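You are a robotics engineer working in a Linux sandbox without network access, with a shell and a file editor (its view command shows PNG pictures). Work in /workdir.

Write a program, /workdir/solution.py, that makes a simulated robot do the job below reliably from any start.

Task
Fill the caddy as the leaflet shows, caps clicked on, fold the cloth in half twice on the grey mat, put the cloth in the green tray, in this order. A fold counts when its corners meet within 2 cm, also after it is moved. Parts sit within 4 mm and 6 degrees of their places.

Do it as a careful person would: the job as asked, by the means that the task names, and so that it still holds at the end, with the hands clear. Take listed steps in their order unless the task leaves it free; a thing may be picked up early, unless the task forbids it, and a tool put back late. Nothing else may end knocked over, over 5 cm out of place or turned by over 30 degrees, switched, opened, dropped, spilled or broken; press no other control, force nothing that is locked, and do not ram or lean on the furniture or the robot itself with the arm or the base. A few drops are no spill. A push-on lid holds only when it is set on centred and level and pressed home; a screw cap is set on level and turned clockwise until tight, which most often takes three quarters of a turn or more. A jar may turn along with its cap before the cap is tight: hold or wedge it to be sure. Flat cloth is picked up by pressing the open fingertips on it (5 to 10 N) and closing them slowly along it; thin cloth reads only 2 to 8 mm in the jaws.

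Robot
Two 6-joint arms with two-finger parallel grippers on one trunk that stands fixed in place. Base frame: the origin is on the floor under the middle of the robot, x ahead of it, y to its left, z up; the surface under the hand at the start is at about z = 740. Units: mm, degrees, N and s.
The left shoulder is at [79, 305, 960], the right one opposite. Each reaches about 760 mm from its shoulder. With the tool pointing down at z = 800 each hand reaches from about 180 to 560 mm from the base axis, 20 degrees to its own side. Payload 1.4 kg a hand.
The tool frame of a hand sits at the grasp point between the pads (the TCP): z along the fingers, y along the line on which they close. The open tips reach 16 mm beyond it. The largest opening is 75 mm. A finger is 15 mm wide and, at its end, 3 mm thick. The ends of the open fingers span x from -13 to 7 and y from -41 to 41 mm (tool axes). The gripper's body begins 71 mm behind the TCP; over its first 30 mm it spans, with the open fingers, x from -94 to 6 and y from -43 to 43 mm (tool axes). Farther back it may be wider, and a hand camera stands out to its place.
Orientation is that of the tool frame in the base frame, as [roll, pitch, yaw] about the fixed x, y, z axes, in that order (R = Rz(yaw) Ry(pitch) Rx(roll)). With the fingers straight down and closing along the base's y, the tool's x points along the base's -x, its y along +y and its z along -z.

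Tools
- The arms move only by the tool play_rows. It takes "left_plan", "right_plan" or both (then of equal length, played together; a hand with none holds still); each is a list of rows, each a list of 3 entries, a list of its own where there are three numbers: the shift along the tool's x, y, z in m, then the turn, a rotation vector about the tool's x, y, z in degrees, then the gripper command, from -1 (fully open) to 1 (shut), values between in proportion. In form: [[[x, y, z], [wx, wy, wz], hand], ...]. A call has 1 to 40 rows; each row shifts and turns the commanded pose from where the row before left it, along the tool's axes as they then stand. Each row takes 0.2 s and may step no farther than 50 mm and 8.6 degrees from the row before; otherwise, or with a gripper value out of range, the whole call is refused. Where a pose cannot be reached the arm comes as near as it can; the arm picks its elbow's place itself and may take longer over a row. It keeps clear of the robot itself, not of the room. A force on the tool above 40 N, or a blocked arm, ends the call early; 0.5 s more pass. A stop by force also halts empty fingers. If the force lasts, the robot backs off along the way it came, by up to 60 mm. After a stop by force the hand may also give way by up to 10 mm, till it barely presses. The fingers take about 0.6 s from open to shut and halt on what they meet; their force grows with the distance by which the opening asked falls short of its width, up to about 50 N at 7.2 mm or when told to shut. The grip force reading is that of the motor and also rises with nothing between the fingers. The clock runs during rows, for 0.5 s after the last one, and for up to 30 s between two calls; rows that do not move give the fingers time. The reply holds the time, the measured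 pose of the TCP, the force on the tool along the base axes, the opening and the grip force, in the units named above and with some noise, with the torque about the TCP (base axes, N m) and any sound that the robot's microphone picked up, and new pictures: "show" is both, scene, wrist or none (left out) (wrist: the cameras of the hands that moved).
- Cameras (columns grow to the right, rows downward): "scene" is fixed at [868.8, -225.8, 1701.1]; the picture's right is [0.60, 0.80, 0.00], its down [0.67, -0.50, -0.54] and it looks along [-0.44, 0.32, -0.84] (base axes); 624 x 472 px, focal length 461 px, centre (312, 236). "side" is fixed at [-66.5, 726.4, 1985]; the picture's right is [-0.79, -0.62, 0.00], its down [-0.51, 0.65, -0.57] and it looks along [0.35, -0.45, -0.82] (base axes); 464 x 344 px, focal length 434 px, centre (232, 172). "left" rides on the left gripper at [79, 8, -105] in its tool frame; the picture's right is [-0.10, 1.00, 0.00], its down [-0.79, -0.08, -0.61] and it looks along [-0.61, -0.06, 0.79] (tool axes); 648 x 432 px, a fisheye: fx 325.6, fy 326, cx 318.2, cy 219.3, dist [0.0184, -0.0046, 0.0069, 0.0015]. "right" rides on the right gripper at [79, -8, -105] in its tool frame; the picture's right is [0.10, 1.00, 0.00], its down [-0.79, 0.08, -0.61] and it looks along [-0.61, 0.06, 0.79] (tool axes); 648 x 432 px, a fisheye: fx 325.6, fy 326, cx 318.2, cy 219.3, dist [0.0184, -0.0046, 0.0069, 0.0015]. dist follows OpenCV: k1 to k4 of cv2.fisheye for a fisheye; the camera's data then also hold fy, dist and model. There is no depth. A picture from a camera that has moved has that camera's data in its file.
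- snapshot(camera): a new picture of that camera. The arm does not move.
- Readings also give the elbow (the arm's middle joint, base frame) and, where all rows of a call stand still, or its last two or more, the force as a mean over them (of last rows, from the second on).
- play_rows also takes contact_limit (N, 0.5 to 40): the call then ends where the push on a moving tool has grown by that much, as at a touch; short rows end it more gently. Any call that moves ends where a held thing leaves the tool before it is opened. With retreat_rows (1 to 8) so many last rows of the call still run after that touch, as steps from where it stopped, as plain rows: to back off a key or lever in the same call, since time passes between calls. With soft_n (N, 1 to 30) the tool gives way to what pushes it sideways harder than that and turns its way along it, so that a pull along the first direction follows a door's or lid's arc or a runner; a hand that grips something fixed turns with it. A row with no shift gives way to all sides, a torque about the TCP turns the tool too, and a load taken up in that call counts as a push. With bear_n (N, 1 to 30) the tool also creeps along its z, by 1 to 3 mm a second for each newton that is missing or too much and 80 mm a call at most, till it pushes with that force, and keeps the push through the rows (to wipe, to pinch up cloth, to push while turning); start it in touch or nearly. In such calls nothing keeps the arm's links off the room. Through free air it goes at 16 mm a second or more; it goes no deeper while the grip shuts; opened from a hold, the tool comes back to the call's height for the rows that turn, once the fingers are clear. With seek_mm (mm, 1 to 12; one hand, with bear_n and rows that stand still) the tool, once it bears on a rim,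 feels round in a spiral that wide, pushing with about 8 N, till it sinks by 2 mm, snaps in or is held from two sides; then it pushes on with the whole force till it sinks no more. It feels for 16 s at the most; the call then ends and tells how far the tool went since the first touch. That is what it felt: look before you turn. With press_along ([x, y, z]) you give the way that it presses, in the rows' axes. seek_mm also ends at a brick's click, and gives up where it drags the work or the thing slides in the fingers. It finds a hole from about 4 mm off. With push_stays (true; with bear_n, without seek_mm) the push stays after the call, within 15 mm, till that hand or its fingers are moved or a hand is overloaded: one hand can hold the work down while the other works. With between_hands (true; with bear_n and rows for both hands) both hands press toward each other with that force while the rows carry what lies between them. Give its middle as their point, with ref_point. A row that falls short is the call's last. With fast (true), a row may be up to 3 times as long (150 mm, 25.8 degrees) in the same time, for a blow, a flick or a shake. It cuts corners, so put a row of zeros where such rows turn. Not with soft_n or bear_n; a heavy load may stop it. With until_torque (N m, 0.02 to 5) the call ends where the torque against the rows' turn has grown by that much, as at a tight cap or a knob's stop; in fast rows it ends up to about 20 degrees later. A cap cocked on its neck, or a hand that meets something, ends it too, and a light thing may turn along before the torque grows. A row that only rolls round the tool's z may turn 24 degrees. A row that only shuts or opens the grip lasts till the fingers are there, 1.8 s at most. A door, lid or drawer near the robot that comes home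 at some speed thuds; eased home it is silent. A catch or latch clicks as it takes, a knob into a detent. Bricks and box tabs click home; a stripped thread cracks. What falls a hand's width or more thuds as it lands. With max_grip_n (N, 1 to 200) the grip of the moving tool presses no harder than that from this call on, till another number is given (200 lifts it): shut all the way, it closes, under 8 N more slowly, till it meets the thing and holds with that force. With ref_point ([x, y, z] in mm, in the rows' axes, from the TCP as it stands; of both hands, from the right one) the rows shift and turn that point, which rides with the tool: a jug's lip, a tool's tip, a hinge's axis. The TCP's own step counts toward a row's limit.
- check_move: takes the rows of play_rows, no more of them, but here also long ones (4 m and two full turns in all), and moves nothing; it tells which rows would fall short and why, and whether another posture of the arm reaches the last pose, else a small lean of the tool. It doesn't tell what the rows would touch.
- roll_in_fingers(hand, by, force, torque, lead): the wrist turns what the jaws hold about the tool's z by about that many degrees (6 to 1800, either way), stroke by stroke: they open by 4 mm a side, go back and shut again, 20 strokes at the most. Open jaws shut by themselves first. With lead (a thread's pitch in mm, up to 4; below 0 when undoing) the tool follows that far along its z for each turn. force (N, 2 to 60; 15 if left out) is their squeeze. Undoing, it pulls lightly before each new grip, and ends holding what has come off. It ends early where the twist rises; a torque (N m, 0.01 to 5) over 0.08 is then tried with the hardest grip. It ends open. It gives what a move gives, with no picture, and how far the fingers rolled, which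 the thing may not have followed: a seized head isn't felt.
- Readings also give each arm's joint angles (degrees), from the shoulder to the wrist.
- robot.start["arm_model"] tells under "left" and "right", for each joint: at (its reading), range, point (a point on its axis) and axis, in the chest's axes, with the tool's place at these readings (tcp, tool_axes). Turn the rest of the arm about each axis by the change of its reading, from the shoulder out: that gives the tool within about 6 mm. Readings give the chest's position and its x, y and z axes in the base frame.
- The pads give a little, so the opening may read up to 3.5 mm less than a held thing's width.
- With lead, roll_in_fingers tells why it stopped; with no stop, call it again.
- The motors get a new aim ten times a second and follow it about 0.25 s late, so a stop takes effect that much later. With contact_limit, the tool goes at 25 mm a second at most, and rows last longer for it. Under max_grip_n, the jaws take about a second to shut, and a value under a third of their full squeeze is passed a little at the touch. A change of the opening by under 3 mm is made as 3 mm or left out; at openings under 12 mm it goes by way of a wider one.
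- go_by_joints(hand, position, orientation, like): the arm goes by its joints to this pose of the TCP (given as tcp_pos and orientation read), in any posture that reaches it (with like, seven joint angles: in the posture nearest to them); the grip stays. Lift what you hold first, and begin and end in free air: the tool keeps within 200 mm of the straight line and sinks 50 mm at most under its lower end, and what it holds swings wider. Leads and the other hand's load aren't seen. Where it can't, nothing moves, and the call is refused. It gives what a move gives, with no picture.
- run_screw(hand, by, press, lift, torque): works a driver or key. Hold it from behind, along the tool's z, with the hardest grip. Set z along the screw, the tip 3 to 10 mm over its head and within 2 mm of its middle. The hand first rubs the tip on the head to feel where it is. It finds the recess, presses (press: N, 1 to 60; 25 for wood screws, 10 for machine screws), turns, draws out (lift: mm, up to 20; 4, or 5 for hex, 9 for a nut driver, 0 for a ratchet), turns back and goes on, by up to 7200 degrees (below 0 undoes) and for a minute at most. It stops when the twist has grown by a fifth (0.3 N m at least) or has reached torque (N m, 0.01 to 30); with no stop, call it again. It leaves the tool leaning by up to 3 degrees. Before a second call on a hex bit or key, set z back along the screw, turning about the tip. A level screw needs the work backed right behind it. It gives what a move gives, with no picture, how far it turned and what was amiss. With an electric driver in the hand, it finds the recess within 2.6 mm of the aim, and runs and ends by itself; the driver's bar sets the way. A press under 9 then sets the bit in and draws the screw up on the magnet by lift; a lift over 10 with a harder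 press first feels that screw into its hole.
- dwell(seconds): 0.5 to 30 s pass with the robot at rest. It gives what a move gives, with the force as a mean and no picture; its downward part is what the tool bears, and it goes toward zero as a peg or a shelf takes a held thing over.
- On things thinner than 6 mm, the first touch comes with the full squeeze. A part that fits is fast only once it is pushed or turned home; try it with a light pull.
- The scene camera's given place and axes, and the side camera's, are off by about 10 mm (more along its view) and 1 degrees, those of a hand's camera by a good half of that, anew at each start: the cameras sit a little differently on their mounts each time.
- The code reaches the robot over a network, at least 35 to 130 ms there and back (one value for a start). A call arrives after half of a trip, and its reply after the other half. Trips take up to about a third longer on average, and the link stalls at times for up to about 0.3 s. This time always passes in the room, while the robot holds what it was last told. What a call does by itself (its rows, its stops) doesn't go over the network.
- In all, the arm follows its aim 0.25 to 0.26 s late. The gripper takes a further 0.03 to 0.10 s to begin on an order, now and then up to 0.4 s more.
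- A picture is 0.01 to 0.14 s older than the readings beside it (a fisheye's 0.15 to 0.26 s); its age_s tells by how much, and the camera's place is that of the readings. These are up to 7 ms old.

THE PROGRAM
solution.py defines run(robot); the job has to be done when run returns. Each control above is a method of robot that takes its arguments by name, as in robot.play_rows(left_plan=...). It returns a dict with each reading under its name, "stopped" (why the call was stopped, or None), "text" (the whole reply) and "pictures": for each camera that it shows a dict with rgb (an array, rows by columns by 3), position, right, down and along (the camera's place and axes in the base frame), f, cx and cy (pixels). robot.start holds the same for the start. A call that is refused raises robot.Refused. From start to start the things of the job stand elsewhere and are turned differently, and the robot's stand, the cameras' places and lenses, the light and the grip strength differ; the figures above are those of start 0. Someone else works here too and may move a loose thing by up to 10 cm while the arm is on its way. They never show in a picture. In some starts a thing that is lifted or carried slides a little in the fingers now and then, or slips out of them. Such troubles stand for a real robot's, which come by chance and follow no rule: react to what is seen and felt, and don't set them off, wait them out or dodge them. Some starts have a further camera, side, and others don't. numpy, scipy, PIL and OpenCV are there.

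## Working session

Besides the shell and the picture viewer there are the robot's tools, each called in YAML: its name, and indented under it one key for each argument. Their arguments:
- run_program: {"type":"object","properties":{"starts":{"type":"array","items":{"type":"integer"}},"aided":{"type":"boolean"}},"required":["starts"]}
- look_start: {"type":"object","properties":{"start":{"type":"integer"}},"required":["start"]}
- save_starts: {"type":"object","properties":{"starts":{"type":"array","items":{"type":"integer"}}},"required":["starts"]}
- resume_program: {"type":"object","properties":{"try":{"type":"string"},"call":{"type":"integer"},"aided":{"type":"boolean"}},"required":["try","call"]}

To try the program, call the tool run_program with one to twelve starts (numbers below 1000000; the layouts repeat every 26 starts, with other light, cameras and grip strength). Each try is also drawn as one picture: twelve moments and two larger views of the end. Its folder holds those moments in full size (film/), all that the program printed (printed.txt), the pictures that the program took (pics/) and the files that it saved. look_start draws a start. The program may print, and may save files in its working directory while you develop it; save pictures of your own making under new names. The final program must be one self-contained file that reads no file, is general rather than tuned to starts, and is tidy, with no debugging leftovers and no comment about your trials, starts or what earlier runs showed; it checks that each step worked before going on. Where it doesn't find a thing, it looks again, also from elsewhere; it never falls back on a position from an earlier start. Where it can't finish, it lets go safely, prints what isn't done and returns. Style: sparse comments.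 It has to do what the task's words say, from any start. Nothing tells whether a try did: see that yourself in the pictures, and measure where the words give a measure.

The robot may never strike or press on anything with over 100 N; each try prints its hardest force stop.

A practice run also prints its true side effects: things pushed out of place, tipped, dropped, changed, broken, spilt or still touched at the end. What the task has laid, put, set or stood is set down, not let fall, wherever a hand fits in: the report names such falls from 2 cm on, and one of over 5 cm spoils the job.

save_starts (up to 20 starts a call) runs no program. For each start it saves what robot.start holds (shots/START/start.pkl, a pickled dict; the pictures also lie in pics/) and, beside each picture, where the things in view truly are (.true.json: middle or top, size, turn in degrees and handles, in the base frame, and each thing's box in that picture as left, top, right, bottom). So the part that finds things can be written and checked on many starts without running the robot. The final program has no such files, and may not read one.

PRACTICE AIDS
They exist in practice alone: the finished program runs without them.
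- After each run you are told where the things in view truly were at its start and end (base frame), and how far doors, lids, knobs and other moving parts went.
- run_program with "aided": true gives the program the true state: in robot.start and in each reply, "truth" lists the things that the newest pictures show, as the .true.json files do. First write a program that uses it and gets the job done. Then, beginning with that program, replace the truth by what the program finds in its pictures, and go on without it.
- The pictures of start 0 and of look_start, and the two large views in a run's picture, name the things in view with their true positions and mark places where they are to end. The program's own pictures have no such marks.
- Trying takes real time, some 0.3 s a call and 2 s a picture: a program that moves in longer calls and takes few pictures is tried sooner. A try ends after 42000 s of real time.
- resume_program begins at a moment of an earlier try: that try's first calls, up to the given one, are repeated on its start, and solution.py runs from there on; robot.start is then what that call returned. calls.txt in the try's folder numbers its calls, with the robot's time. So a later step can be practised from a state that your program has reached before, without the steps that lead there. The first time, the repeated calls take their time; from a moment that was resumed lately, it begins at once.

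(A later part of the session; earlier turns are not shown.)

View /workdir/tmp/a.png

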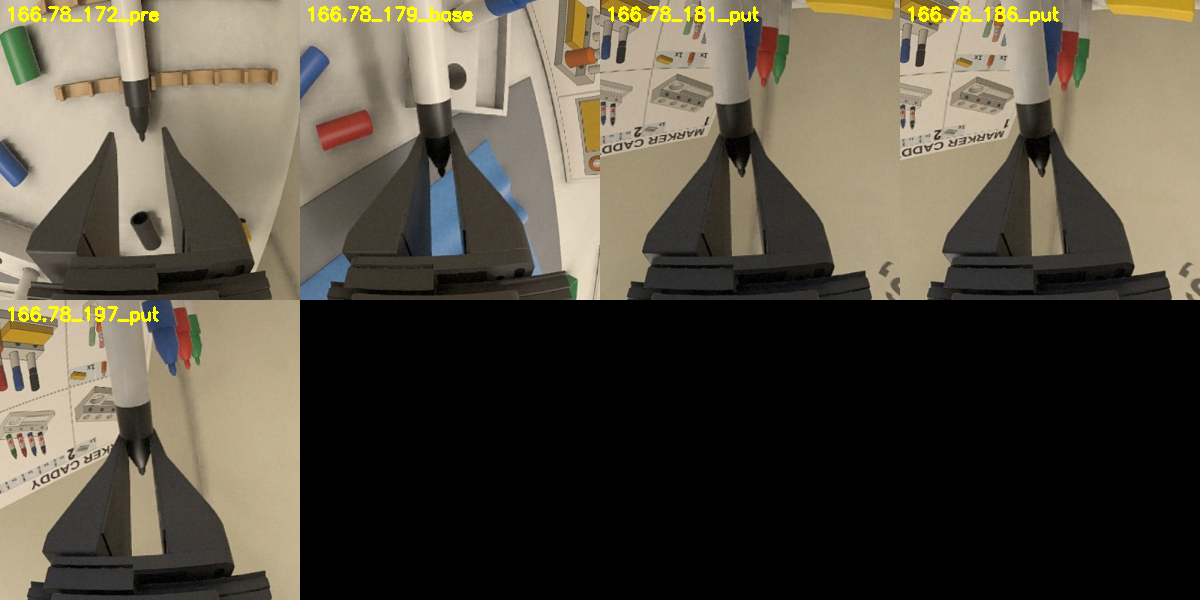

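```bash
cd /workdir && cat > t134.py <<'E'
import glob,re,sys
from collections import Counter
C=Counter()
for f in sorted(sum((glob.glob(f'runs/{r}_start*/out.txt') for r in sys.argv[1:]),[])):
    L=open(f).read().split('\n');name=None;state=None
    for i,l in enumerate(L):
        m=re.match(r'^((\w+ )?(marker|cap|eraser|bottle)) (\d+) (\d+)',l)
        if m: name=m.group(3);full=m.group(1)
        if 'put cost' in l:
            j=i+1
            while j<len(L) and L[j].startswith('   ') and 'put cost' not in L[j] and 'STUCK' not in L[j]: j+=1
            seg=L[i:j];d=[k for k,s in enumerate(seg) if 'dip' in s]
            if not d: continue
            ms=[k for k,s in enumerate(seg) if ' miss [' in s and k<d[0]]
            blind='refit' not in seg[ms[-1]-1] or ' -1.00' in seg[ms[-1]-1]
            ok=not(j<len(L) and ('put cost' in L[j] or 'STUCK' in L[j]))
            C[name,'blind' if blind else 'seen',ok]+=1
            if not ok: print(f[5:-8],full,'blind' if blind else 'seen',l.strip()[4:],len(d),L[j].strip()[:50])
for k in sorted(C): print(k,C[k])
E
python3 t134.py 164 165 166; cat src/i_plan.py
```

```text
164_start51 eraser seen cost 12 left tilt 32 q5 -31 q6 95 6 put cost 14 left tilt 30 q5 -28 q6 95
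164_start59 red marker blind cost 4 left tilt 85 q5 54 q6 -10 6 put cost 4 left tilt 87 q5 66 q6 -10
164_start59 red marker blind cost 4 left tilt 87 q5 66 q6 -10 6 put cost 4 left tilt 87 q5 66 q6 -10
164_start64 red marker blind cost 4 left tilt 90 q5 -70 q6 -2 6 put cost 4 left tilt 90 q5 -71 q6 -2
164_start68 bottle seen cost 4 left tilt 48 q5 47 q6 87 3 put cost 4 left tilt 50 q5 49 q6 86
164_start68 bottle seen cost 4 left tilt 50 q5 49 q6 86 3 put cost 4 left tilt 44 q5 43 q6 88
164_start69 red marker blind cost 4 left tilt 78 q5 33 q6 -7 6 put cost 4 left tilt 78 q5 33 q6 -6
164_start73 black marker blind cost 4 left tilt 84 q5 -53 q6 8 6 put cost 4 left tilt 84 q5 -53 q6 8
165_start1025 green marker blind cost 4 left tilt 84 q5 66 q6 -16 6 put cost 4 left tilt 84 q5 66 q6 -16
165_start27 red marker blind cost 4 left tilt 90 q5 39 q6 -6 4 put cost 4 left tilt 90 q5 40 q6 -7
165_start27 red marker blind cost 4 left tilt 90 q5 40 q6 -7 3 put cost 4 left tilt 90 q5 40 q6 -6
165_start27 blue cap seen cost 12 left tilt 90 q5 -29 q6 -5 1 put cost inf left tilt 92 q5 nan q6 nan
165_start27 eraser seen cost 13 left tilt 49 q5 12 q6 -31 6 put cost 18 left tilt 54 q5 12 q6 -34
165_start27 eraser seen cost 18 left tilt 54 q5 12 q6 -34 6 put cost 18 left tilt 54 q5 12 q6 -34
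165_start27 eraser seen cost 18 left tilt 54 q5 12 q6 -34 6 put cost 18 left tilt 55 q5 13 q6 -34
165_start27 eraser seen cost 13 left tilt 49 q5 13 q6 -31 6 put cost 12 left tilt 52 q5 14 q6 -31
165_start44 blue marker blind cost 4 left tilt 90 q5 -62 q6 0 6 put cost 4 left tilt 91 q5 -62 q6 -1
165_start49 blue marker blind cost 4 left tilt 84 q5 41 q6 -7 6 put cost 4 left tilt 84 q5 41 q6 -7
165_start49 blue marker blind cost 4 left tilt 84 q5 41 q6 -7 6 put cost 4 left tilt 84 q5 41 q6 -7
165_start51 blue marker blind cost 4 left tilt 78 q5 32 q6 -8 6 put cost 4 left tilt 78 q5 -24 q6 6
165_start51 eraser seen cost 10 left tilt 11 q5 2 q6 82 6 put cost inf left tilt 0 q5 1 q6 82
165_start51 eraser seen cost inf left tilt 0 q5 1 q6 82 6 put cost inf left tilt 5 q5 5 q6 81
165_start51 eraser seen cost 11 left tilt 16 q5 12 q6 -91 6 put cost 21 left tilt 21 q5 19 q6 -93
165_start51 eraser seen cost 21 left tilt 21 q5 19 q6 -93 6 put cost 18 left tilt 23 q5 22 q6 -95
165_start59 black marker blind cost 4 left tilt 84 q5 62 q6 -13 6 put cost 4 left tilt 84 q5 62 q6 -14
165_start66 eraser seen cost 11 left tilt 10 q5 -4 q6 -85 6 put cost 25 left tilt 14 q5 9 q6 78
165_start73 blue marker blind cost 4 left tilt 85 q5 -62 q6 11 6 put cost 4 left tilt 85 q5 -62 q6 11
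165_start77 black cap seen cost 5 left tilt 90 q5 -72 q6 1 1 put cost 6 left tilt 92 q5 -72 q6 -4
166_start78 black marker blind cost 4 left tilt 84 q5 64 q6 -16 6 put cost 4 left tilt 84 q5 64 q6 -16
166_start78 black marker blind cost 4 left tilt 84 q5 64 q6 -16 6 put cost 4 left tilt 84 q5 64 q6 -15
166_start78 black marker blind cost 4 left tilt 84 q5 64 q6 -15 6 put cost 4 left tilt 84 q5 65 q6 -15
166_start78 black marker seen cost 4 left tilt 37 q5 38 q6 85 3 put cost 4 left tilt 38 q5 39 q6 85
166_start78 black marker seen cost 4 left tilt 38 q5 39 q6 85 3 put cost 4 left tilt 37 q5 38 q6 86
166_start78 black marker seen cost 4 left tilt 37 q5 38 q6 86 3 put cost 4 left tilt 36 q5 38 q6 86
166_start78 eraser seen cost 14 left tilt 54 q5 55 q6 -68 3 STUCK a straight move is out of reach 581
166_start85 green marker blind cost 4 left tilt 84 q5 55 q6 -11 6 put cost 4 left tilt 85 q5 55 q6 -9
166_start85 green cap seen cost 5 left tilt 90 q5 56 q6 -3 1 put cost 5 left tilt 89 q5 56 q6 -5
166_start86 black cap seen cost 6 left tilt 90 q5 -73 q6 2 4 put cost 7 left tilt 91 q5 -73 q6 -2
166_start86 black cap seen cost 7 left tilt 91 q5 -73 q6 -2 1 put cost 6 left tilt 91 q5 -74 q6 -3
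166_start87 bottle seen cost 9 left tilt 30 q5 -5 q6 15 5 STUCK a straight move is out of reach 474
166_start87 bottle blind cost 12 left tilt 66 q5 66 q6 -67 6 put cost inf left tilt 77 q5 70 q6 -35
166_start87 bottle blind cost inf left tilt 77 q5 70 q6 -35 5 put cost 13 left tilt 66 q5 65 q6 -63
166_start89 eraser seen cost 11 left tilt 16 q5 -3 q6 -78 6 put cost inf left tilt 21 q5 -0 q6 86
('bottle', 'blind', False) 2
('bottle', 'blind', True) 1
('bottle', 'seen', False) 3
('bottle', 'seen', True) 30
('cap', 'blind', True) 7
('cap', 'seen', False) 5
('cap', 'seen', True) 124
('eraser', 'seen', False) 12
('eraser', 'seen', True) 35
('marker', 'blind', False) 18
('marker', 'blind', True) 137
('marker', 'seen', False) 3
('marker', 'seen', True) 3
PAD = np.array([.75, 0, 9])
HOPELESS = 100.
SPINS = Pose(np.zeros(3), rot(2, np.arange(0, 360, 10)))
HALF_TURNS = Pose(np.zeros(3), rot(2, np.array([0, 180])))
CORNERS = np.array([[-5.5, 0, 16, 0], [7, 0, 16, 0], [-62, 0, -38, 0], [-88, 0, -49, 0], [79, 0, -105, 18]])


def stack(poses):
    return Pose([pose.p for pose in poses], [pose.R for pose in poses])


class Holds:
    """Poses of a thing in the tool's frame, with the width between the jaws and how poor each hold is."""

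    def __init__(self, pose, width, cost):
        self.pose, self.width, self.cost = pose, np.array(width, float), np.array(cost, float)

    def __getitem__(self, index):
        return Holds(self.pose[index], self.width[index], self.cost[index])

    def across(self):
        return np.abs(self.pose.R[..., 1, 2]) < .5


def holds_on(shape, stations, ends=(), rolls=(0,)):
    """Holds across a thing at stations (x, y, z, width, cost), and by its two ends."""
    rows = [(*station, depth, roll, swing) for station in stations for depth in (7, 10, 13) for roll in rolls for swing in range(0, 360, 6)]
    rows += [(*station, depth, 90, swing) for station in ends for depth in (9, 13) for swing in (0, 3, 7)]
    rows = np.array(rows, float)
    width, cost, depth, roll, swing = rows[:, 3:].T
    R = rot(1, swing) @ rot(0, roll)
    pose = Pose(PAD + np.outer(depth - PAD[2], UP) - (R @ rows[:, :3, None])[..., 0], R)
    body = hand_balls('left', OPEN)
    free = gap(shape.solids, carry_balls(pose.inv(), body[body[:, 3] > 0])) > 8
    return Holds(pose, width, cost + np.interp(depth, [7, 10, 13], [0, 1, 5]))[free]


HOLDS = {MARKER: holds_on(MARKER, [(0, 0, 46, 18, 1), (0, 0, 60, 18, 0), (0, 0, 96, 17.3, 2), (0, 0, 105, 14, 4)]),
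         CAP: holds_on(CAP, [(0, 0, 11, 20, 2), (0, 0, 20, 20, 0), (0, 0, 29, 20, .5)], [(0, 0, 20, 39.5, 1)]),
         BOTTLE: holds_on(BOTTLE, [(0, 0, 48, 36.5, 0), (0, 0, 66, 36.5, 0), (0, 0, 95, 22, 5)]),
         ERASER: holds_on(ERASER, [(x, 0, 22, 44.5, abs(x) / 20) for x in (-45, -30, -15, 0, 15, 30, 45)]),
         CADDY: holds_on(CADDY, [(x, 30, 36, 40, abs(x) / 20) for x in (-44, 0, 44)], rolls=(0, 180))}
RESTS = {MARKER: [lying(-64, 0, 9, 0)], CAP: [lying(-20, 0, 10, 0)] * 2 + [Pose()], BOTTLE: [Pose()], ERASER: [Pose()]}
SKEWS = {CAP: [(yaw, 0) for yaw in (-15, 15, -28, 28)], MARKER: [(-12, 0), (12, 0)], BOTTLE: [], CADDY: [(0, -10), (0, 10), (0, -18), (0, 18)],
         ERASER: [(yaw, lean) for yaw in (0, -15, 15) for lean in (0, -10, 10, -18, 18)][1:]}


class Seat:
    """Where a thing belongs: poses relative to a base, how poor each is, and how deep the thing is sunk."""

    def __init__(self, base, places, depth, costs=0.):
        self.base, self.places, self.depth, self.costs = base, stack(places), depth, costs

    def frame(self):
        return self.base.pose if self.base else Pose()

    def poses(self):
        return self.frame() * self.places

    def mouth(self):
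        return self.poses().p[0, 2] + self.depth


class Stance:
    """Where a hand takes or leaves a thing, and the way by which the empty hand comes or goes."""

    def __init__(self, arm, holds, opening, tool, way):
        self.arm, self.hold, self.width, self.opening, self.tool, self.way = arm, holds.pose, float(holds.width), opening, tool, way


class Options:
    """The costs of an arm having a thing at each of some poses, for each of some holds.

    A skew (yaw, lean) sets the jaws at a slant; they straighten the thing as they close."""

    def __init__(self, arm, shape, poses, holds, solids, spare, lift, skew=(0, 0)):
        self.arm, self.holds, self.skew = arm, holds, np.hypot(*skew)
        self.spare = spare + self.skew / 2
        twins = {ERASER: HALF_TURNS, CADDY: HALF_TURNS[:1]}.get(shape, SPINS)
        pads = (poses[:, None] * twins[None] * (holds.pose.inv() * Pose(PAD))[:, None, None])[...]
        slant = rot(2, skew[0]) @ turn(skew[1] * poses.R[:, :, 0])
        self.tools = Pose(pads.p - .2 * abs(skew[1]) * UP, slant[:, None] @ pads.R) * Pose(-PAD)
        low = carry_balls(self.tools, CORNERS)
        index = np.nonzero((self.tools.R[..., 2, 2] < .1) & ((low[..., 2] - low[..., 3]).min(-1) > TABLE - 2))
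        cost, tools = np.full(self.tools.R.shape[:3], np.inf), self.tools[index]
        balls = carry_balls(poses, shape.balls)
        above = (balls[..., 2] + balls[..., 3]).max(-1)[index[1]] - tools.p[:, 2]
        rise = UP - tools.R[..., 1] * tools.R[:, 2:, 1]
        ways = np.where(above[:, None] < 25, (above[:, None] + 42) * unit(rise), (50 + 35 * tools.R[:, 2:, 2] ** 2) * -tools.R[..., 2])
        reach = np.min([arm.slack(arm.joints(tools.shifted(shift))) for shift in (0, lift * UP, ways)], 0)
        clear = np.where(reach > 1.5, 14., -1)
        for shift in (0 * ways, ways / 2, 0 * ways + lift * UP, ways, ways / 4, 0 * ways + lift / 2 * UP):
            for width in np.unique(holds.width):
                left = np.nonzero((clear > 1.5) & (holds.width[index[0]] == width))[0]
                for part in np.array_split(left, len(left) // 1500 + 1):
                    balls = arm.balls(np.nan_to_num(arm.joints(tools[part].shifted(shift[part]))), width + self.spare)
                    balls[..., 3] += 4 * (balls[..., 3] > 0)
                    clear[part] = np.minimum(clear[part], gap(solids, balls, 14.))
        if self.skew:
            room = lambda poses: gap(solids[2:], carry_balls(poses, shape.balls), 1.)
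            clear[room(tools * holds.pose[index[0]]) < 2 * min(room(poses).min(), -1)] = -1
        cost[index] = np.where(clear > 1.5, 30 / np.maximum(clear, 1) + 40 / (np.clip(reach, 0, 25) + 2), np.inf)
        self.ways = np.zeros(cost.shape + (3,))
        self.ways[index] = ways
        self.cost, self.spin = cost.min(2) + self.skew / 2, cost.argmin(2)

    def stance(self, hold, pose):
        index = hold, pose, self.spin[hold, pose]
        return Stance(self.arm, self.holds[hold], self.holds.width[hold] + self.spare, self.tools[index], self.ways[index])


class Planner(Survey):
    """Chooses how to take hold of things and where to put them down."""

    def surroundings(self, arm, skip):
        """What a hand must keep off at close quarters; the fingertips may graze the table."""
        return [box(-2000, 2000, -2000, 2000, 0, TABLE - 4), box(-MAT_HALF, MAT_HALF, -MAT_HALF, MAT_HALF, -50, -4).at(self.mat)
                ] + self.obstacles(arm, skip)[1:]

    def options(self, arm, thing, poses, holds, spare=13, lift=35, skew=(0, 0)):
        return Options(arm, thing.shape, poses, holds, self.surroundings(arm, [thing]), spare, lift, skew)

    def takes(self, thing):
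        """Ways to take a thing where it is; slanted ones only where square ones are poor."""
        holds, poses, spare = HOLDS[thing.shape], stack([thing.pose]), 7 if thing.base else 13
        found = [self.options(arm, thing, poses, holds, spare) for arm in self.arms]
        if min((options.cost[:, 0] + holds.cost).min() for options in found) > 15:
            found += [self.options(arm, thing, poses, holds, spare, skew=skew) for arm in self.arms for skew in SKEWS[thing.shape]]
        return [options for options in found if np.isfinite(options.cost).any()]

    def leaves(self, arm, thing, seat, holds):
        options = self.options(arm, thing, seat.poses(), holds, 5, max(seat.depth + 10, 30))
        options.cost = np.where(holds.across()[:, None] | (seat.base is None), options.cost + seat.costs, np.inf)
        return options

    def clearings(self, thing, seat):
        """Places on the bare table to put a thing down, with the cost of bringing it to its seat from there."""
        draw = lambda low, high: self.chance.uniform(low, high, 1500)
        rests = RESTS[thing.shape]
        kinds = np.arange(1500) % len(rests)
        poses = self.mat * Pose(np.c_[draw(-190, 120), draw(MAT_HALF + 25, 490), draw(-2, -2)], rot(2, draw(0, 360))) * stack(rests)[kinds]
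        balls = carry_balls(poses, thing.shape.balls)
        edge = carry_balls(self.mat.inv() * poses, thing.shape.balls)
        room = gap(self.fixtures[1:] + self.scenery([thing]), balls, 40.)
        room[((edge[..., 1] - edge[..., 3]).min(1) < MAT_HALF + 8) | (edge[..., 0].min(1) < -200)] = 0
        best = np.concatenate([np.argsort(-room * (kinds == k), kind='stable')[:36 // len(rests)] for k in range(len(rests))])
        poses, onward, holds = poses[best], np.full(36, np.inf), HOLDS[thing.shape]
        for arm in self.arms:
            cost = self.leaves(arm, thing, seat, holds).cost.min(1) + holds.cost + 6 * (arm is self.right)
            few = self.some(cost)
            onward = np.r_[[onward], self.options(arm, thing, poses, holds[few]).cost + cost[few, None]].min(0)
        return Seat(None, list(poses), 0, np.where(room[best] > 10, onward, np.inf))

    def some(self, cost, count=50):
        return np.argsort(cost + self.chance.uniform(0, 5, len(cost)))[:min(np.isfinite(cost).sum(), count)]

    def choose(self, thing, takes, seat):
        """The cost and stance of the best take from which the thing can go straight to the seat."""
        best, holds = (np.inf, None), HOLDS[thing.shape]
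        jams = thing.shape is ERASER and seat.base is not None
        for arm in self.arms:
            mine = [options for options in takes if options.arm is arm]
            if mine:
                first = np.array([options.cost[:, 0] + jams * options.skew for options in mine]) + holds.cost + 6 * (arm is self.right)
                first += self.chance.uniform(0, 8 * thing.failures, first.shape)
                few = self.some(first.min(0), 50 if len(seat.places.p) > 30 else 400)
                cost = first.min(0)[few] + self.leaves(arm, thing, seat, holds[few]).cost.min(1)
                if cost.min() < best[0]:
                    hold = few[cost.argmin()]
                    best = cost.min(), mine[first[:, hold].argmin()].stance(hold, 0)
        return best

    def plan(self, thing, seat):
        """How to take a thing, and where to bring it: to its seat, or to where it can be taken better."""
        takes = self.takes(thing)
        cost, stance = self.choose(thing, takes, seat)
        if cost > 32 - 6 * thing.failures and takes and thing.shape in RESTS:
            clearing = self.clearings(thing, seat)
            detour = self.choose(thing, takes, clearing)
            if detour[0] < cost:
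                (cost, stance), seat = detour, clearing
        self.plan_cost = cost  # dev
        if stance is None:
            raise Stuck(f'no hand can bring the {thing.name} to its place')
        return stance, seat

    def seat(self, thing):
        if thing.shape is MARKER:
            return Seat(self.caddy, [Pose(HOLES[thing.colour] - HOLE_DEPTH * UP)], HOLE_DEPTH)
        if thing.shape is CAP:
            return Seat(self.markers[INKS.index(thing.colour)], [Pose(CAP_SEAT * UP)], MARKER_LENGTH - CAP_SEAT)
        if thing.shape is BOTTLE:
            return Seat(self.caddy, [Pose(RING)], DECK - FLOOR)
        leans, heights = np.array([(lean, height) for lean in (0, 6, 11, 16, 22) for height in (0, 4, 8)]).T
        return Seat(self.caddy, [Pose(POCKET + (height + 22 * np.sin(np.radians(lean))) * UP, rot(0, lean))
                                 for lean, height in zip(leans, heights)], DECK - FLOOR, leans / 6 + heights / 4)
```

```bash
cd /workdir && cat > t135.py <<'E'
from off import *
import re
rows=[]
for d in sorted(glob.glob('runs/16[56]_start*')):
    run=d[5:]
    try: b=bench(run,'survey')
    except Exception: continue
    TT={};T={}
    for n,_,kw,r in load(d+'/log.pkl'):
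        for t in r.get('truth') or []: T={**T,t['name']:t}
        TT[n]=T
    puts={int(f.split('_')[-2]) for f in glob.glob(d+'/c_*_put.jpg')}
    for n,_,A,S,_ in load(d+'/states.pkl'):
        q,o,held,hold=A[0]
        if n in puts and held and 'marker' in held:
            ink=held.split()[0];tool=b.left.tool(q);m=tool*Pose(*hold);T=TT[n]
            c=T['marker caddy'];h=(flat(*c['centre'][:2],740,c['yaw'])*Pose(HOLES[ink])).p
            hm=(Pose(*S['caddy'][:2])*Pose(HOLES[ink])).p
            e=(np.array(T[held]['centre'])-h)-((m*Pose(64*UP)).p-hm)
            rows.append((run,held,n,*(e@tool.R),*e,*q))
import itertools
R=[]
for k,g in itertools.groupby(rows,lambda r:r[:2]):
    g=list(g);v=np.mean([r[3:] for r in g],0);R.append((k,v))
V=np.array([v for k,v in R]);print(V[:,:6].mean(0),V[:,:6].std(0))
for run,g in itertools.groupby(R,lambda r:r[0][0]): print(run,*['%s %.0f %.0f (q5 %.0f)|'%(k[1][:3],v[1],v[2],v[10]) for k,v in g])
print(np.corrcoef(V.T)[1:3,6:])
E
python3 t135.py
```

```text
[ 0.73 -0.37 -0.36 -0.42 -0.07 -0.52] [0.97 0.81 1.22 1.24 1.08 0.92]
165_start1025 gre -0 2 (q5 58)| bla -1 -1 (q5 -58)| red -0 0 (q5 -35)| blu 0 -2 (q5 -26)|
165_start27 bla 0 0 (q5 -41)| blu -1 -0 (q5 -28)| red -1 0 (q5 37)| gre -1 0 (q5 51)|
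165_start38 gre 0 -1 (q5 -63)| red -0 -2 (q5 -64)| blu -0 0 (q5 -52)| bla -1 0 (q5 56)|
165_start44 gre -1 -1 (q5 -34)| red -2 1 (q5 -46)| blu -2 -0 (q5 -57)| bla -2 -0 (q5 -57)|
165_start48 gre -2 -1 (q5 55)| red -0 -0 (q5 -11)| blu -2 2 (q5 -19)| bla -2 1 (q5 27)|
165_start49 gre -0 -3 (q5 60)| red -2 -1 (q5 41)| blu -2 3 (q5 35)| bla -2 -0 (q5 44)|
165_start51 gre -1 2 (q5 51)| red -1 -2 (q5 -47)| bla 0 -1 (q5 -46)| blu 0 -0 (q5 -8)|
165_start59 gre -0 -2 (q5 50)| red 0 -1 (q5 47)| blu 0 1 (q5 56)| bla -0 0 (q5 53)|
165_start66 gre -0 -1 (q5 61)| bla -0 1 (q5 -36)| red -1 -1 (q5 -47)| blu -0 -1 (q5 36)|
165_start73 bla -0 -1 (q5 -48)| blu 0 0 (q5 -54)| red -1 -1 (q5 -52)| gre -2 -1 (q5 62)|
165_start76 bla -0 -0 (q5 -48)| gre 1 -1 (q5 55)| blu 0 -1 (q5 41)| red 1 -1 (q5 38)|
165_start77 gre -0 -0 (q5 51)| red -1 0 (q5 -47)| bla 1 0 (q5 -46)| blu 1 -0 (q5 26)|
166_start78 gre -1 -1 (q5 -55)| red -2 -1 (q5 -52)| blu 1 -1 (q5 56)| bla -0 -2 (q5 42)|
166_start79 bla 0 -3 (q5 -39)| blu 0 -3 (q5 -28)| red -1 1 (q5 34)| gre -2 -2 (q5 50)|
166_start80 bla -1 2 (q5 57)| blu 0 1 (q5 50)| red -2 -1 (q5 -55)| gre -0 -0 (q5 -54)|
166_start81 bla -1 -1 (q5 70)| blu -1 -1 (q5 -50)| red 0 1 (q5 46)| gre -0 -2 (q5 64)|
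166_start82 bla -1 1 (q5 40)| blu -1 2 (q5 57)| red 0 -1 (q5 -58)| gre -1 1 (q5 -63)|
166_start83 gre -0 -1 (q5 50)| red -1 -1 (q5 33)| blu -1 1 (q5 -41)| bla -1 -0 (q5 -26)|
166_start84 gre 0 -2 (q5 -36)| red 1 -0 (q5 -44)| blu -1 1 (q5 -53)| bla -1 -2 (q5 -48)|
166_start85 gre -1 -0 (q5 50)| red -1 -0 (q5 49)| blu -0 0 (q5 58)| bla -0 1 (q5 54)|
166_start86 bla -0 1 (q5 -61)| blu 0 -1 (q5 -36)| red -1 1 (q5 69)| gre 1 0 (q5 52)|
166_start87 gre 1 1 (q5 -29)| red 1 0 (q5 25)| blu 1 -3 (q5 -54)| bla 1 1 (q5 -50)|
166_start89 bla -0 1 (q5 25)| gre 1 -1 (q5 58)| blu 1 -1 (q5 33)| red -1 -2 (q5 -36)|
[[ 0.1  -0.24  0.19  0.1  -0.02  0.07]
 [-0.04 -0.11  0.13 -0.14  0.16 -0.2 ]]
```

```bash
cd /workdir && cat src/c_arm.py; sed -n 70,110p src/a_kin.py; python3 - <<'E'
from off import *
for n,k,a,r in load('runs/166_start78/log.pkl'):
    if 572<=n<=583: print(n,joints_of(r,'left'),r['left_tcp_pos'],r['left_grip_width'])
E
```

```text
FLEX = np.array([0., .035, .065, .13, .35, 0.])
BACKLASH = .11
STICTION = np.array([.24, .25, .2, .15, .15, .15])
STIFFNESS = np.radians([80e3, 80e3, 80e3, 10e3, 10e3, 10e3])
LINK_MASS = [0., 1.47, .98, .47, .4, .8]
OPEN = 75.


class Stuck(Exception):
    """A step that did not work."""


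class Lost(Stuck):
    """A thing that is nowhere to be seen."""


class Halted(Stuck):
    """A move that ended early."""


class Slipped(Halted):
    """A thing that has left the fingers."""


def joint_axes(frames):
    return [frame[..., k] for frame, k in zip(frames, (2, 1, 1, 1, 2, 0))]


def drift(offsets):
    """The shift and the turn about the shoulder by which the readings make up for the joints' offsets at the fingertips."""
    a, b, c, d, e, f = offsets
    return np.array([4.3 * c + 4.1 * d + 1.5, -1.1 * e - .6 * f, b + 2.1 * c - .6 * d - 1]), np.radians([0, -.85 * (b + 1) - .2 * c, -a - .27 * e])


def deviation(side, q, offsets):
    """Degrees by which the links stand off the readings: by offsets, their own weight, and drift, which fades as the arm stretches."""
    origins, frames, _, _ = chain(side, q)
    axes = joint_axes(frames)
    centres = [origins[0], (origins[1] + origins[2]) / 2, (origins[2] + origins[3]) / 2 + 20 * frames[2][..., 2],
               (origins[3] + origins[4]) / 2, origins[4] + 20 * frames[4][..., 0], origins[4] + frames[5] @ [80., 0., -10.]]
    moments = [sum(LINK_MASS[k] * (centres[k] - origins[j]) for k in range(j, 6)) for j in range(6)]
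    torque = np.stack([.00981 * np.cross(moment, axis)[..., 2] for moment, axis in zip(moments, axes)], -1)
    screws = np.stack([np.concatenate([np.cross(axis, origins[0] - origin), axis], -1) for axis, origin in zip(axes, origins)], -1)
    bend = np.degrees(np.linalg.solve(screws, np.concatenate(drift(offsets))[:, None] + 0 * screws[..., :1])[..., 0])
    return offsets + FLEX * torque + BACKLASH * np.tanh(torque / .05) + bend / np.maximum(np.abs(bend).max(-1, keepdims=True) / 8.3, 1)


class Arm:
    """One arm. Its joint angles are those of the motors; its poses are true ones, as far as it is calibrated."""

    def __init__(self, side, reply):
        self.side = side
        self.offsets = np.zeros(6)
        self.mount = Pose(*MOUNT[side])
        self.base = Pose()
        self.lens = Lens(reply['pictures'][side])
        self.lead = np.zeros(6)
        self.grip = -1.
        self.held = self.hold = self.grasp = None
        self.read(reply)
        self.order = self.q.copy()

    def read(self, reply):
        self.q = inverse(self.side, *pose_of(reply, self.side))
        if not np.all(np.abs(self.q - joints_of(reply, self.side)) < 3):
            self.q = joints_of(reply, self.side)
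        self.q[0] -= BACKLASH * self.lead[0]
        self.opening = reply[self.side + '_grip_width']
        self.force = np.array(reply.get(self.side + '_mean force', reply[self.side + '_ft_force']), float)

    def tool(self, q=None):
        q = self.q if q is None else q
        return self.base * Pose(*forward(self.side, q + deviation(self.side, q, self.offsets)))

    def joints(self, tool):
        local = (self.base.inv() * tool)[...]
        true = inverse(self.side, local.p, local.R)
        q = true - deviation(self.side, true - self.offsets + [0, 0, 4, 0, 0, 0], self.offsets)
        for part in (.9, .8):
            q = q + part * (true - deviation(self.side, q, self.offsets) - q)
        return q

    def slack(self, q):
        """Degrees left to the nearest joint limit (the stretched elbow counts as one)."""
        stretched = 20 + np.clip(.8 * drift(self.offsets)[0][0], 0, 8)
        room = np.minimum(q - Q_LOW - [0, 0, stretched, 0, 0, 0], Q_HIGH - q).min(-1)
        return np.where(np.isnan(room), -99., room)

    def balls(self, q, opening, load=None):
        """Balls that cover the arm from the elbow on, and what it holds."""
        origins, frames, *tool = chain(self.side, q + deviation(self.side, q, self.offsets))
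        fore = [origins[2] + frames[2] @ [x, 0., z] for x, z in ((0, 0), (60, 55), (120, 60), (180, 60), (245, 60))]
        centres = self.base.carry(np.stack(fore + [origins[4], origins[4] + 55 * frames[4][..., 2]], -2))
        radii = np.broadcast_to(np.array([48., 38, 36, 36, 44, 44, 42])[:, None], centres.shape[:-1] + (1,))
        hand = hand_balls(self.side, opening)
        hand = hand if load is None else np.r_[hand, load]
        return np.concatenate([carry_balls(self.base * Pose(*tool), hand), np.concatenate([centres, radii], -1)], -2)

    def load(self):
        return carry_balls(self.hold, self.held.shape.balls) if self.held else None

    def solids(self):
        """The arm as an obstacle for the other one."""
        balls, half = self.balls(self.q, self.opening)[-8:], self.opening / 2
        balls = np.r_[balls, [[*(balls[1, :3] + SHOULDER[self.side]) / 2, 70]]]
        hand = [box(-97, 9, -47, 47, -103, -69), box(0, 97, -26, 26, -123, -87)]
        hand += [box(x, 7, -half - thick, half + thick, z - 18, z) for x, thick, z in ((-24, 5, 16), (-43, 12, -2), (-62, 19, -20), (-88, 27, -38), (-88, 27, -52))]
        return [Solid(Pose(centre), [0, 0, 0], pad=r) for *centre, r in balls] + [solid.at(self.tool()) for solid in hand]

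    def levers(self, point, q=None):
        """Millimetres that a point of the tool moves for a degree of each joint."""
        q = self.q if q is None else q
        return ((self.tool(q + .01 * np.eye(6)) * Pose(point)).p - (self.tool(q) * Pose(point)).p).T / .01

    def line(self, goal, step=25., start=None):
        start = start or self.tool()
        n = int(max(norm(goal.p - start.p) / step, norm(turn_of(start.R.T @ goal.R)) / 5)) + 1
        return self.joints(start.toward(goal, np.arange(1, n + 1) / n))

    def sweep(self, vias, step=30.):
        """A path through joint space, in steps that rows can take."""
        path, start = [], self.q
        for via in vias:
            poses = self.tool(np.linspace(start, via, 25))
            shift = norm(np.diff(poses.p, axis=0)).max()
            swing = norm(turn_of(np.swapaxes(poses.R[:-1], 1, 2) @ poses.R[1:])).max()
            ticks = np.linspace(0, 1, int(24 * max(shift / step, swing / 6)) + 2)
            path += list(start + np.outer(np.r_[ticks[1] / 2, ticks[1:-1], 1 - ticks[1] / 3, 1], via - start))
            start = via

    def orders(self, path):
        """Motor orders for a path: each joint is led by as much as friction keeps it back."""
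        orders, last = [], self.q
        for q in path:
            moved = np.abs(q - last) > .02
            self.lead = np.where(moved, np.sign(q - last), self.lead)
            last = np.where(moved, q, last)
            orders.append(last + STICTION * self.lead)
        return np.array(orders)

    def steps(self, orders):
        poses = Pose(*forward(self.side, np.r_[[self.order], orders]))
        steps = poses[:-1].inv() * poses[1:]
        return steps.p, turn_of(steps.R)

    def rows(self, orders, grips):
        return [[(p / 1000).tolist(), w.tolist(), float(g)] for p, w, g in zip(*self.steps(orders), grips)]
    R5 = R4 @ rot(2, q[..., 4])
    R6 = R5 @ rot(0, q[..., 5])
    p2 = SHOULDER[side] + 20 * R1[..., 0]
    p3 = p2 + 264 * R2[..., 2]
    p4 = p3 + R3 @ np.array([245., 0., 60.])
    p5 = p4 + 74 * R4[..., 0]
    origins = [SHOULDER[side] + 0 * p2, p2, p3, p4, p5, p5]
    return origins, [R1, R2, R3, R4, R5, R6], p5 + R6 @ TCP_IN_FLANGE, R6 @ FLANGE_TO_TOOL


def forward(side, q):
    return chain(side, q)[2:]


def inverse(side, p, R):
    """Joint angles for a tool pose; NaN where the arm is too short."""
    R6 = R @ FLANGE_TO_TOOL.T
    w = p - R6 @ TCP_IN_FLANGE - SHOULDER[side]
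    q1 = np.degrees(np.arctan2(w[..., 1], w[..., 0]))
    M = rot(2, -q1) @ R6
    q5 = np.degrees(np.arcsin(np.clip(M[..., 1, 0], -1, 1)))
    s = np.arctan2(-M[..., 2, 0], M[..., 0, 0])
    q6 = np.degrees(np.arctan2(-M[..., 1, 2], M[..., 1, 1]))
    r = np.hypot(w[..., 0], w[..., 1]) - 20 - 74 * np.cos(s)
    z = w[..., 2] + 74 * np.sin(s)
    d, fore = np.hypot(r, z), np.hypot(245, 60)
    with np.errstate(invalid='ignore'):
        q2 = np.degrees(np.arctan2(r, z) - np.arccos((264 ** 2 + d * d - fore ** 2) / (2 * 264 * d)))
        q3 = 180 - np.degrees(np.arccos((264 ** 2 + fore ** 2 - d * d) / (2 * 264 * fore)) - np.arctan2(60, 245))
    return np.stack([q1, q2, q3, wrap(np.degrees(s) + 90 - q2 - q3), q5, q6], -1)


def joints_of(reply, side):
    a = reply[side + '_joint angles']
    s = -1 if side == 'left' else 1
    return np.array([s * a[0], a[1], a[3], a[4], -s * (a[5] - 90), s * a[6]])


def pose_of(reply, side):
    R = Rotation.from_euler('xyz', reply[side + '_orientation'], degrees=True).as_matrix()
    return np.array(reply[side + '_tcp_pos'], float), R
572 [-15.3  69.3  45.3  56.   55.6 -68.8] [603.4, 269.7, 804.1] 44.4
573 [-15.4  68.9  46.7  55.6  55.5 -68.9] [599.8, 269.4, 801.8] 44.4
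574 [-15.5  70.3  45.   56.   55.7 -68.8] [601.5, 268.8, 796.7] 44.4
575 [-15.6  72.5  41.9  57.2  55.7 -68.8] [604.4, 266.4, 791.0] 44.4
576 [-15.6  72.9  41.7  57.2  55.8 -68.9] [603.9, 266.6, 788.6] 44.4
577 [-15.4  71.4  44.6  55.1  55.8 -69. ] [603.6, 269.4, 789.3] 44.4
578 [-15.7  72.1  43.   56.4  55.9 -69.5] [604.3, 266.4, 789.9] 44.4
579 [-15.6  72.1  43.   56.4  55.9 -69.4] [604.5, 266.5, 790.4] 44.4
580 [-15.5  72.5  42.4  56.7  55.9 -69.4] [604.3, 267.8, 788.7] 44.4
581 [-15.5  72.6  41.4  57.5  55.9 -69.3] [605.9, 267.4, 792.7] 51.3
582 [-15.4  69.7  37.8  63.5  56.  -69.1] [606.4, 268.4, 834.0] 51.3
583 [-23.7  57.1  56.2  61.   35.4  68.6] [563.5, 220.3, 874.8] 51.3
```

```bash
cd /workdir && grep -n "JUMP\|STUCK\|^[a-zB]" runs/166_start81/out.txt | cut -c1-150 | head -40; python3 - <<'E'
from off import *
last={}
for n,k,a,r in load('runs/166_start81/log.pkl'):
    for t in r.get('truth') or []:
        if 'cap' in t['name']:
            c=np.array(t['centre'],float)
            if t['name'] not in last or norm(c-last[t['name']][1])>2: print(n,t['name'],c,t.get('tilt'),t.get('yaw'),'prev seen',last.get(t['name'],[0])[0])
            last[t['name']]=n,c
print(last)
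E
grep -v "None \[\]" runs/166_start81/text.txt | cut -c1-220 | head -20
```

```text
2:checkpoint 78 survey
4:black marker 0 80
21:black marker 1 107
24:checkpoint 109 black-marker
25:blue marker 0 109
42:blue marker 1 135
45:checkpoint 137 blue-marker
46:red marker 0 137
63:red marker 1 163
66:checkpoint 165 red-marker
67:green marker 0 165
85:green marker 1 190
88:checkpoint 192 green-marker
89:black cap 0 192
90:   JUMP 193 black marker cap [531. 483. 750.] [461. 488. 750.]
91:   JUMP 194 black marker cap [461. 488. 750.] [438. 492. 750.]
112:black cap 1 226
113:checkpoint 226 black-cap
114:blue cap 0 226
134:blue cap 1 253
135:checkpoint 253 blue-cap
136:red cap 0 253
141:   STUCK the red cap was not found 321
142:red cap 1 322
148:   STUCK the red cap was not found 392
149:STUCK the red cap is not in its place fill place
0 black marker cap [531. 483. 750.] 90 92.0 prev seen 0
0 blue marker cap [363. 272. 750.] 90 -70.0 prev seen 0
0 red marker cap [464. 522. 750.] 90 -166.0 prev seen 0
0 green marker cap [273. 469. 750.] 90 80.0 prev seen 0
193 black marker cap [461. 488. 750.] 90 158.0 prev seen 192
194 black marker cap [438. 492. 750.] 90 162.0 prev seen 193
194 red marker cap [460. 592. 122.] 108 26.0 prev seen 193
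195 red marker cap [563. 496.  10.] 90 -136.0 prev seen 194
202 black marker cap [436. 493. 750.] 90 165.0 prev seen 201
203 black marker cap [437. 493. 784.] 90 165.0 prev seen 202
204 black marker cap [614. 275. 879.] 25 -84.0 prev seen 203
206 black marker cap [626. 231. 905.] 1 -85.0 prev seen 205
208 black marker cap [628. 229. 901.] 1 -85.0 prev seen 207
209 black marker cap [626. 229. 898.] 2 -85.0 prev seen 208
210 black marker cap [626. 229. 903.] 1 -86.0 prev seen 209
211 black marker cap [627. 229. 899.] 1 -85.0 prev seen 210
213 black marker cap [624. 228. 899.] 2 -86.0 prev seen 212
214 black marker cap [629. 229. 901.] 1 -86.0 prev seen 213
217 black marker cap [629. 230. 889.] 2 -85.0 prev seen 216
218 black marker cap [626. 229. 868.] 2 -85.0 prev seen 217
221 black marker cap [625. 230. 865.] 2 -85.0 prev seen 220
223 black marker cap [627. 230. 864.] 1 -86.0 prev seen 222
226 black marker cap [628. 229. 864.] 0 -85.0 prev seen 225
237 blue marker cap [363. 272. 786.] 90 22.0 prev seen 236
238 blue marker cap [572. 260. 898.] 117 146.0 prev seen 237
240 blue marker cap [582. 221. 904.] 3 119.0 prev seen 239
242 blue marker cap [583. 224. 898.] 3 119.0 prev seen 241
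244 blue marker cap [585. 224. 887.] 3 119.0 prev seen 243
245 blue marker cap [584. 224. 866.] 2 119.0 prev seen 244
250 blue marker cap [583. 220. 864.] 2 119.0 prev seen 249
252 blue marker cap [583. 223. 864.] 0 118.0 prev seen 251
{'black marker cap': (395, array([628., 229., 864.])), 'blue marker cap': (395, array([583., 223., 864.])), 'red marker cap': (395, array([563., 496.,  10.])), 'green marker cap': (395, array([273., 469., 750.]))}
3 snapshot {'camera': 'scene'} None None ['taken']
78 snapshot {'camera': 'scene'} None None ['taken']
195 play_rows {'left_plan': 32} 460.7 None ['heard: thud, thud']
223 play_rows {'left_plan': 3} 497.5 None ['heard: snap']
250 play_rows {'left_plan': 3} 547.8 None ['heard: snap']
```

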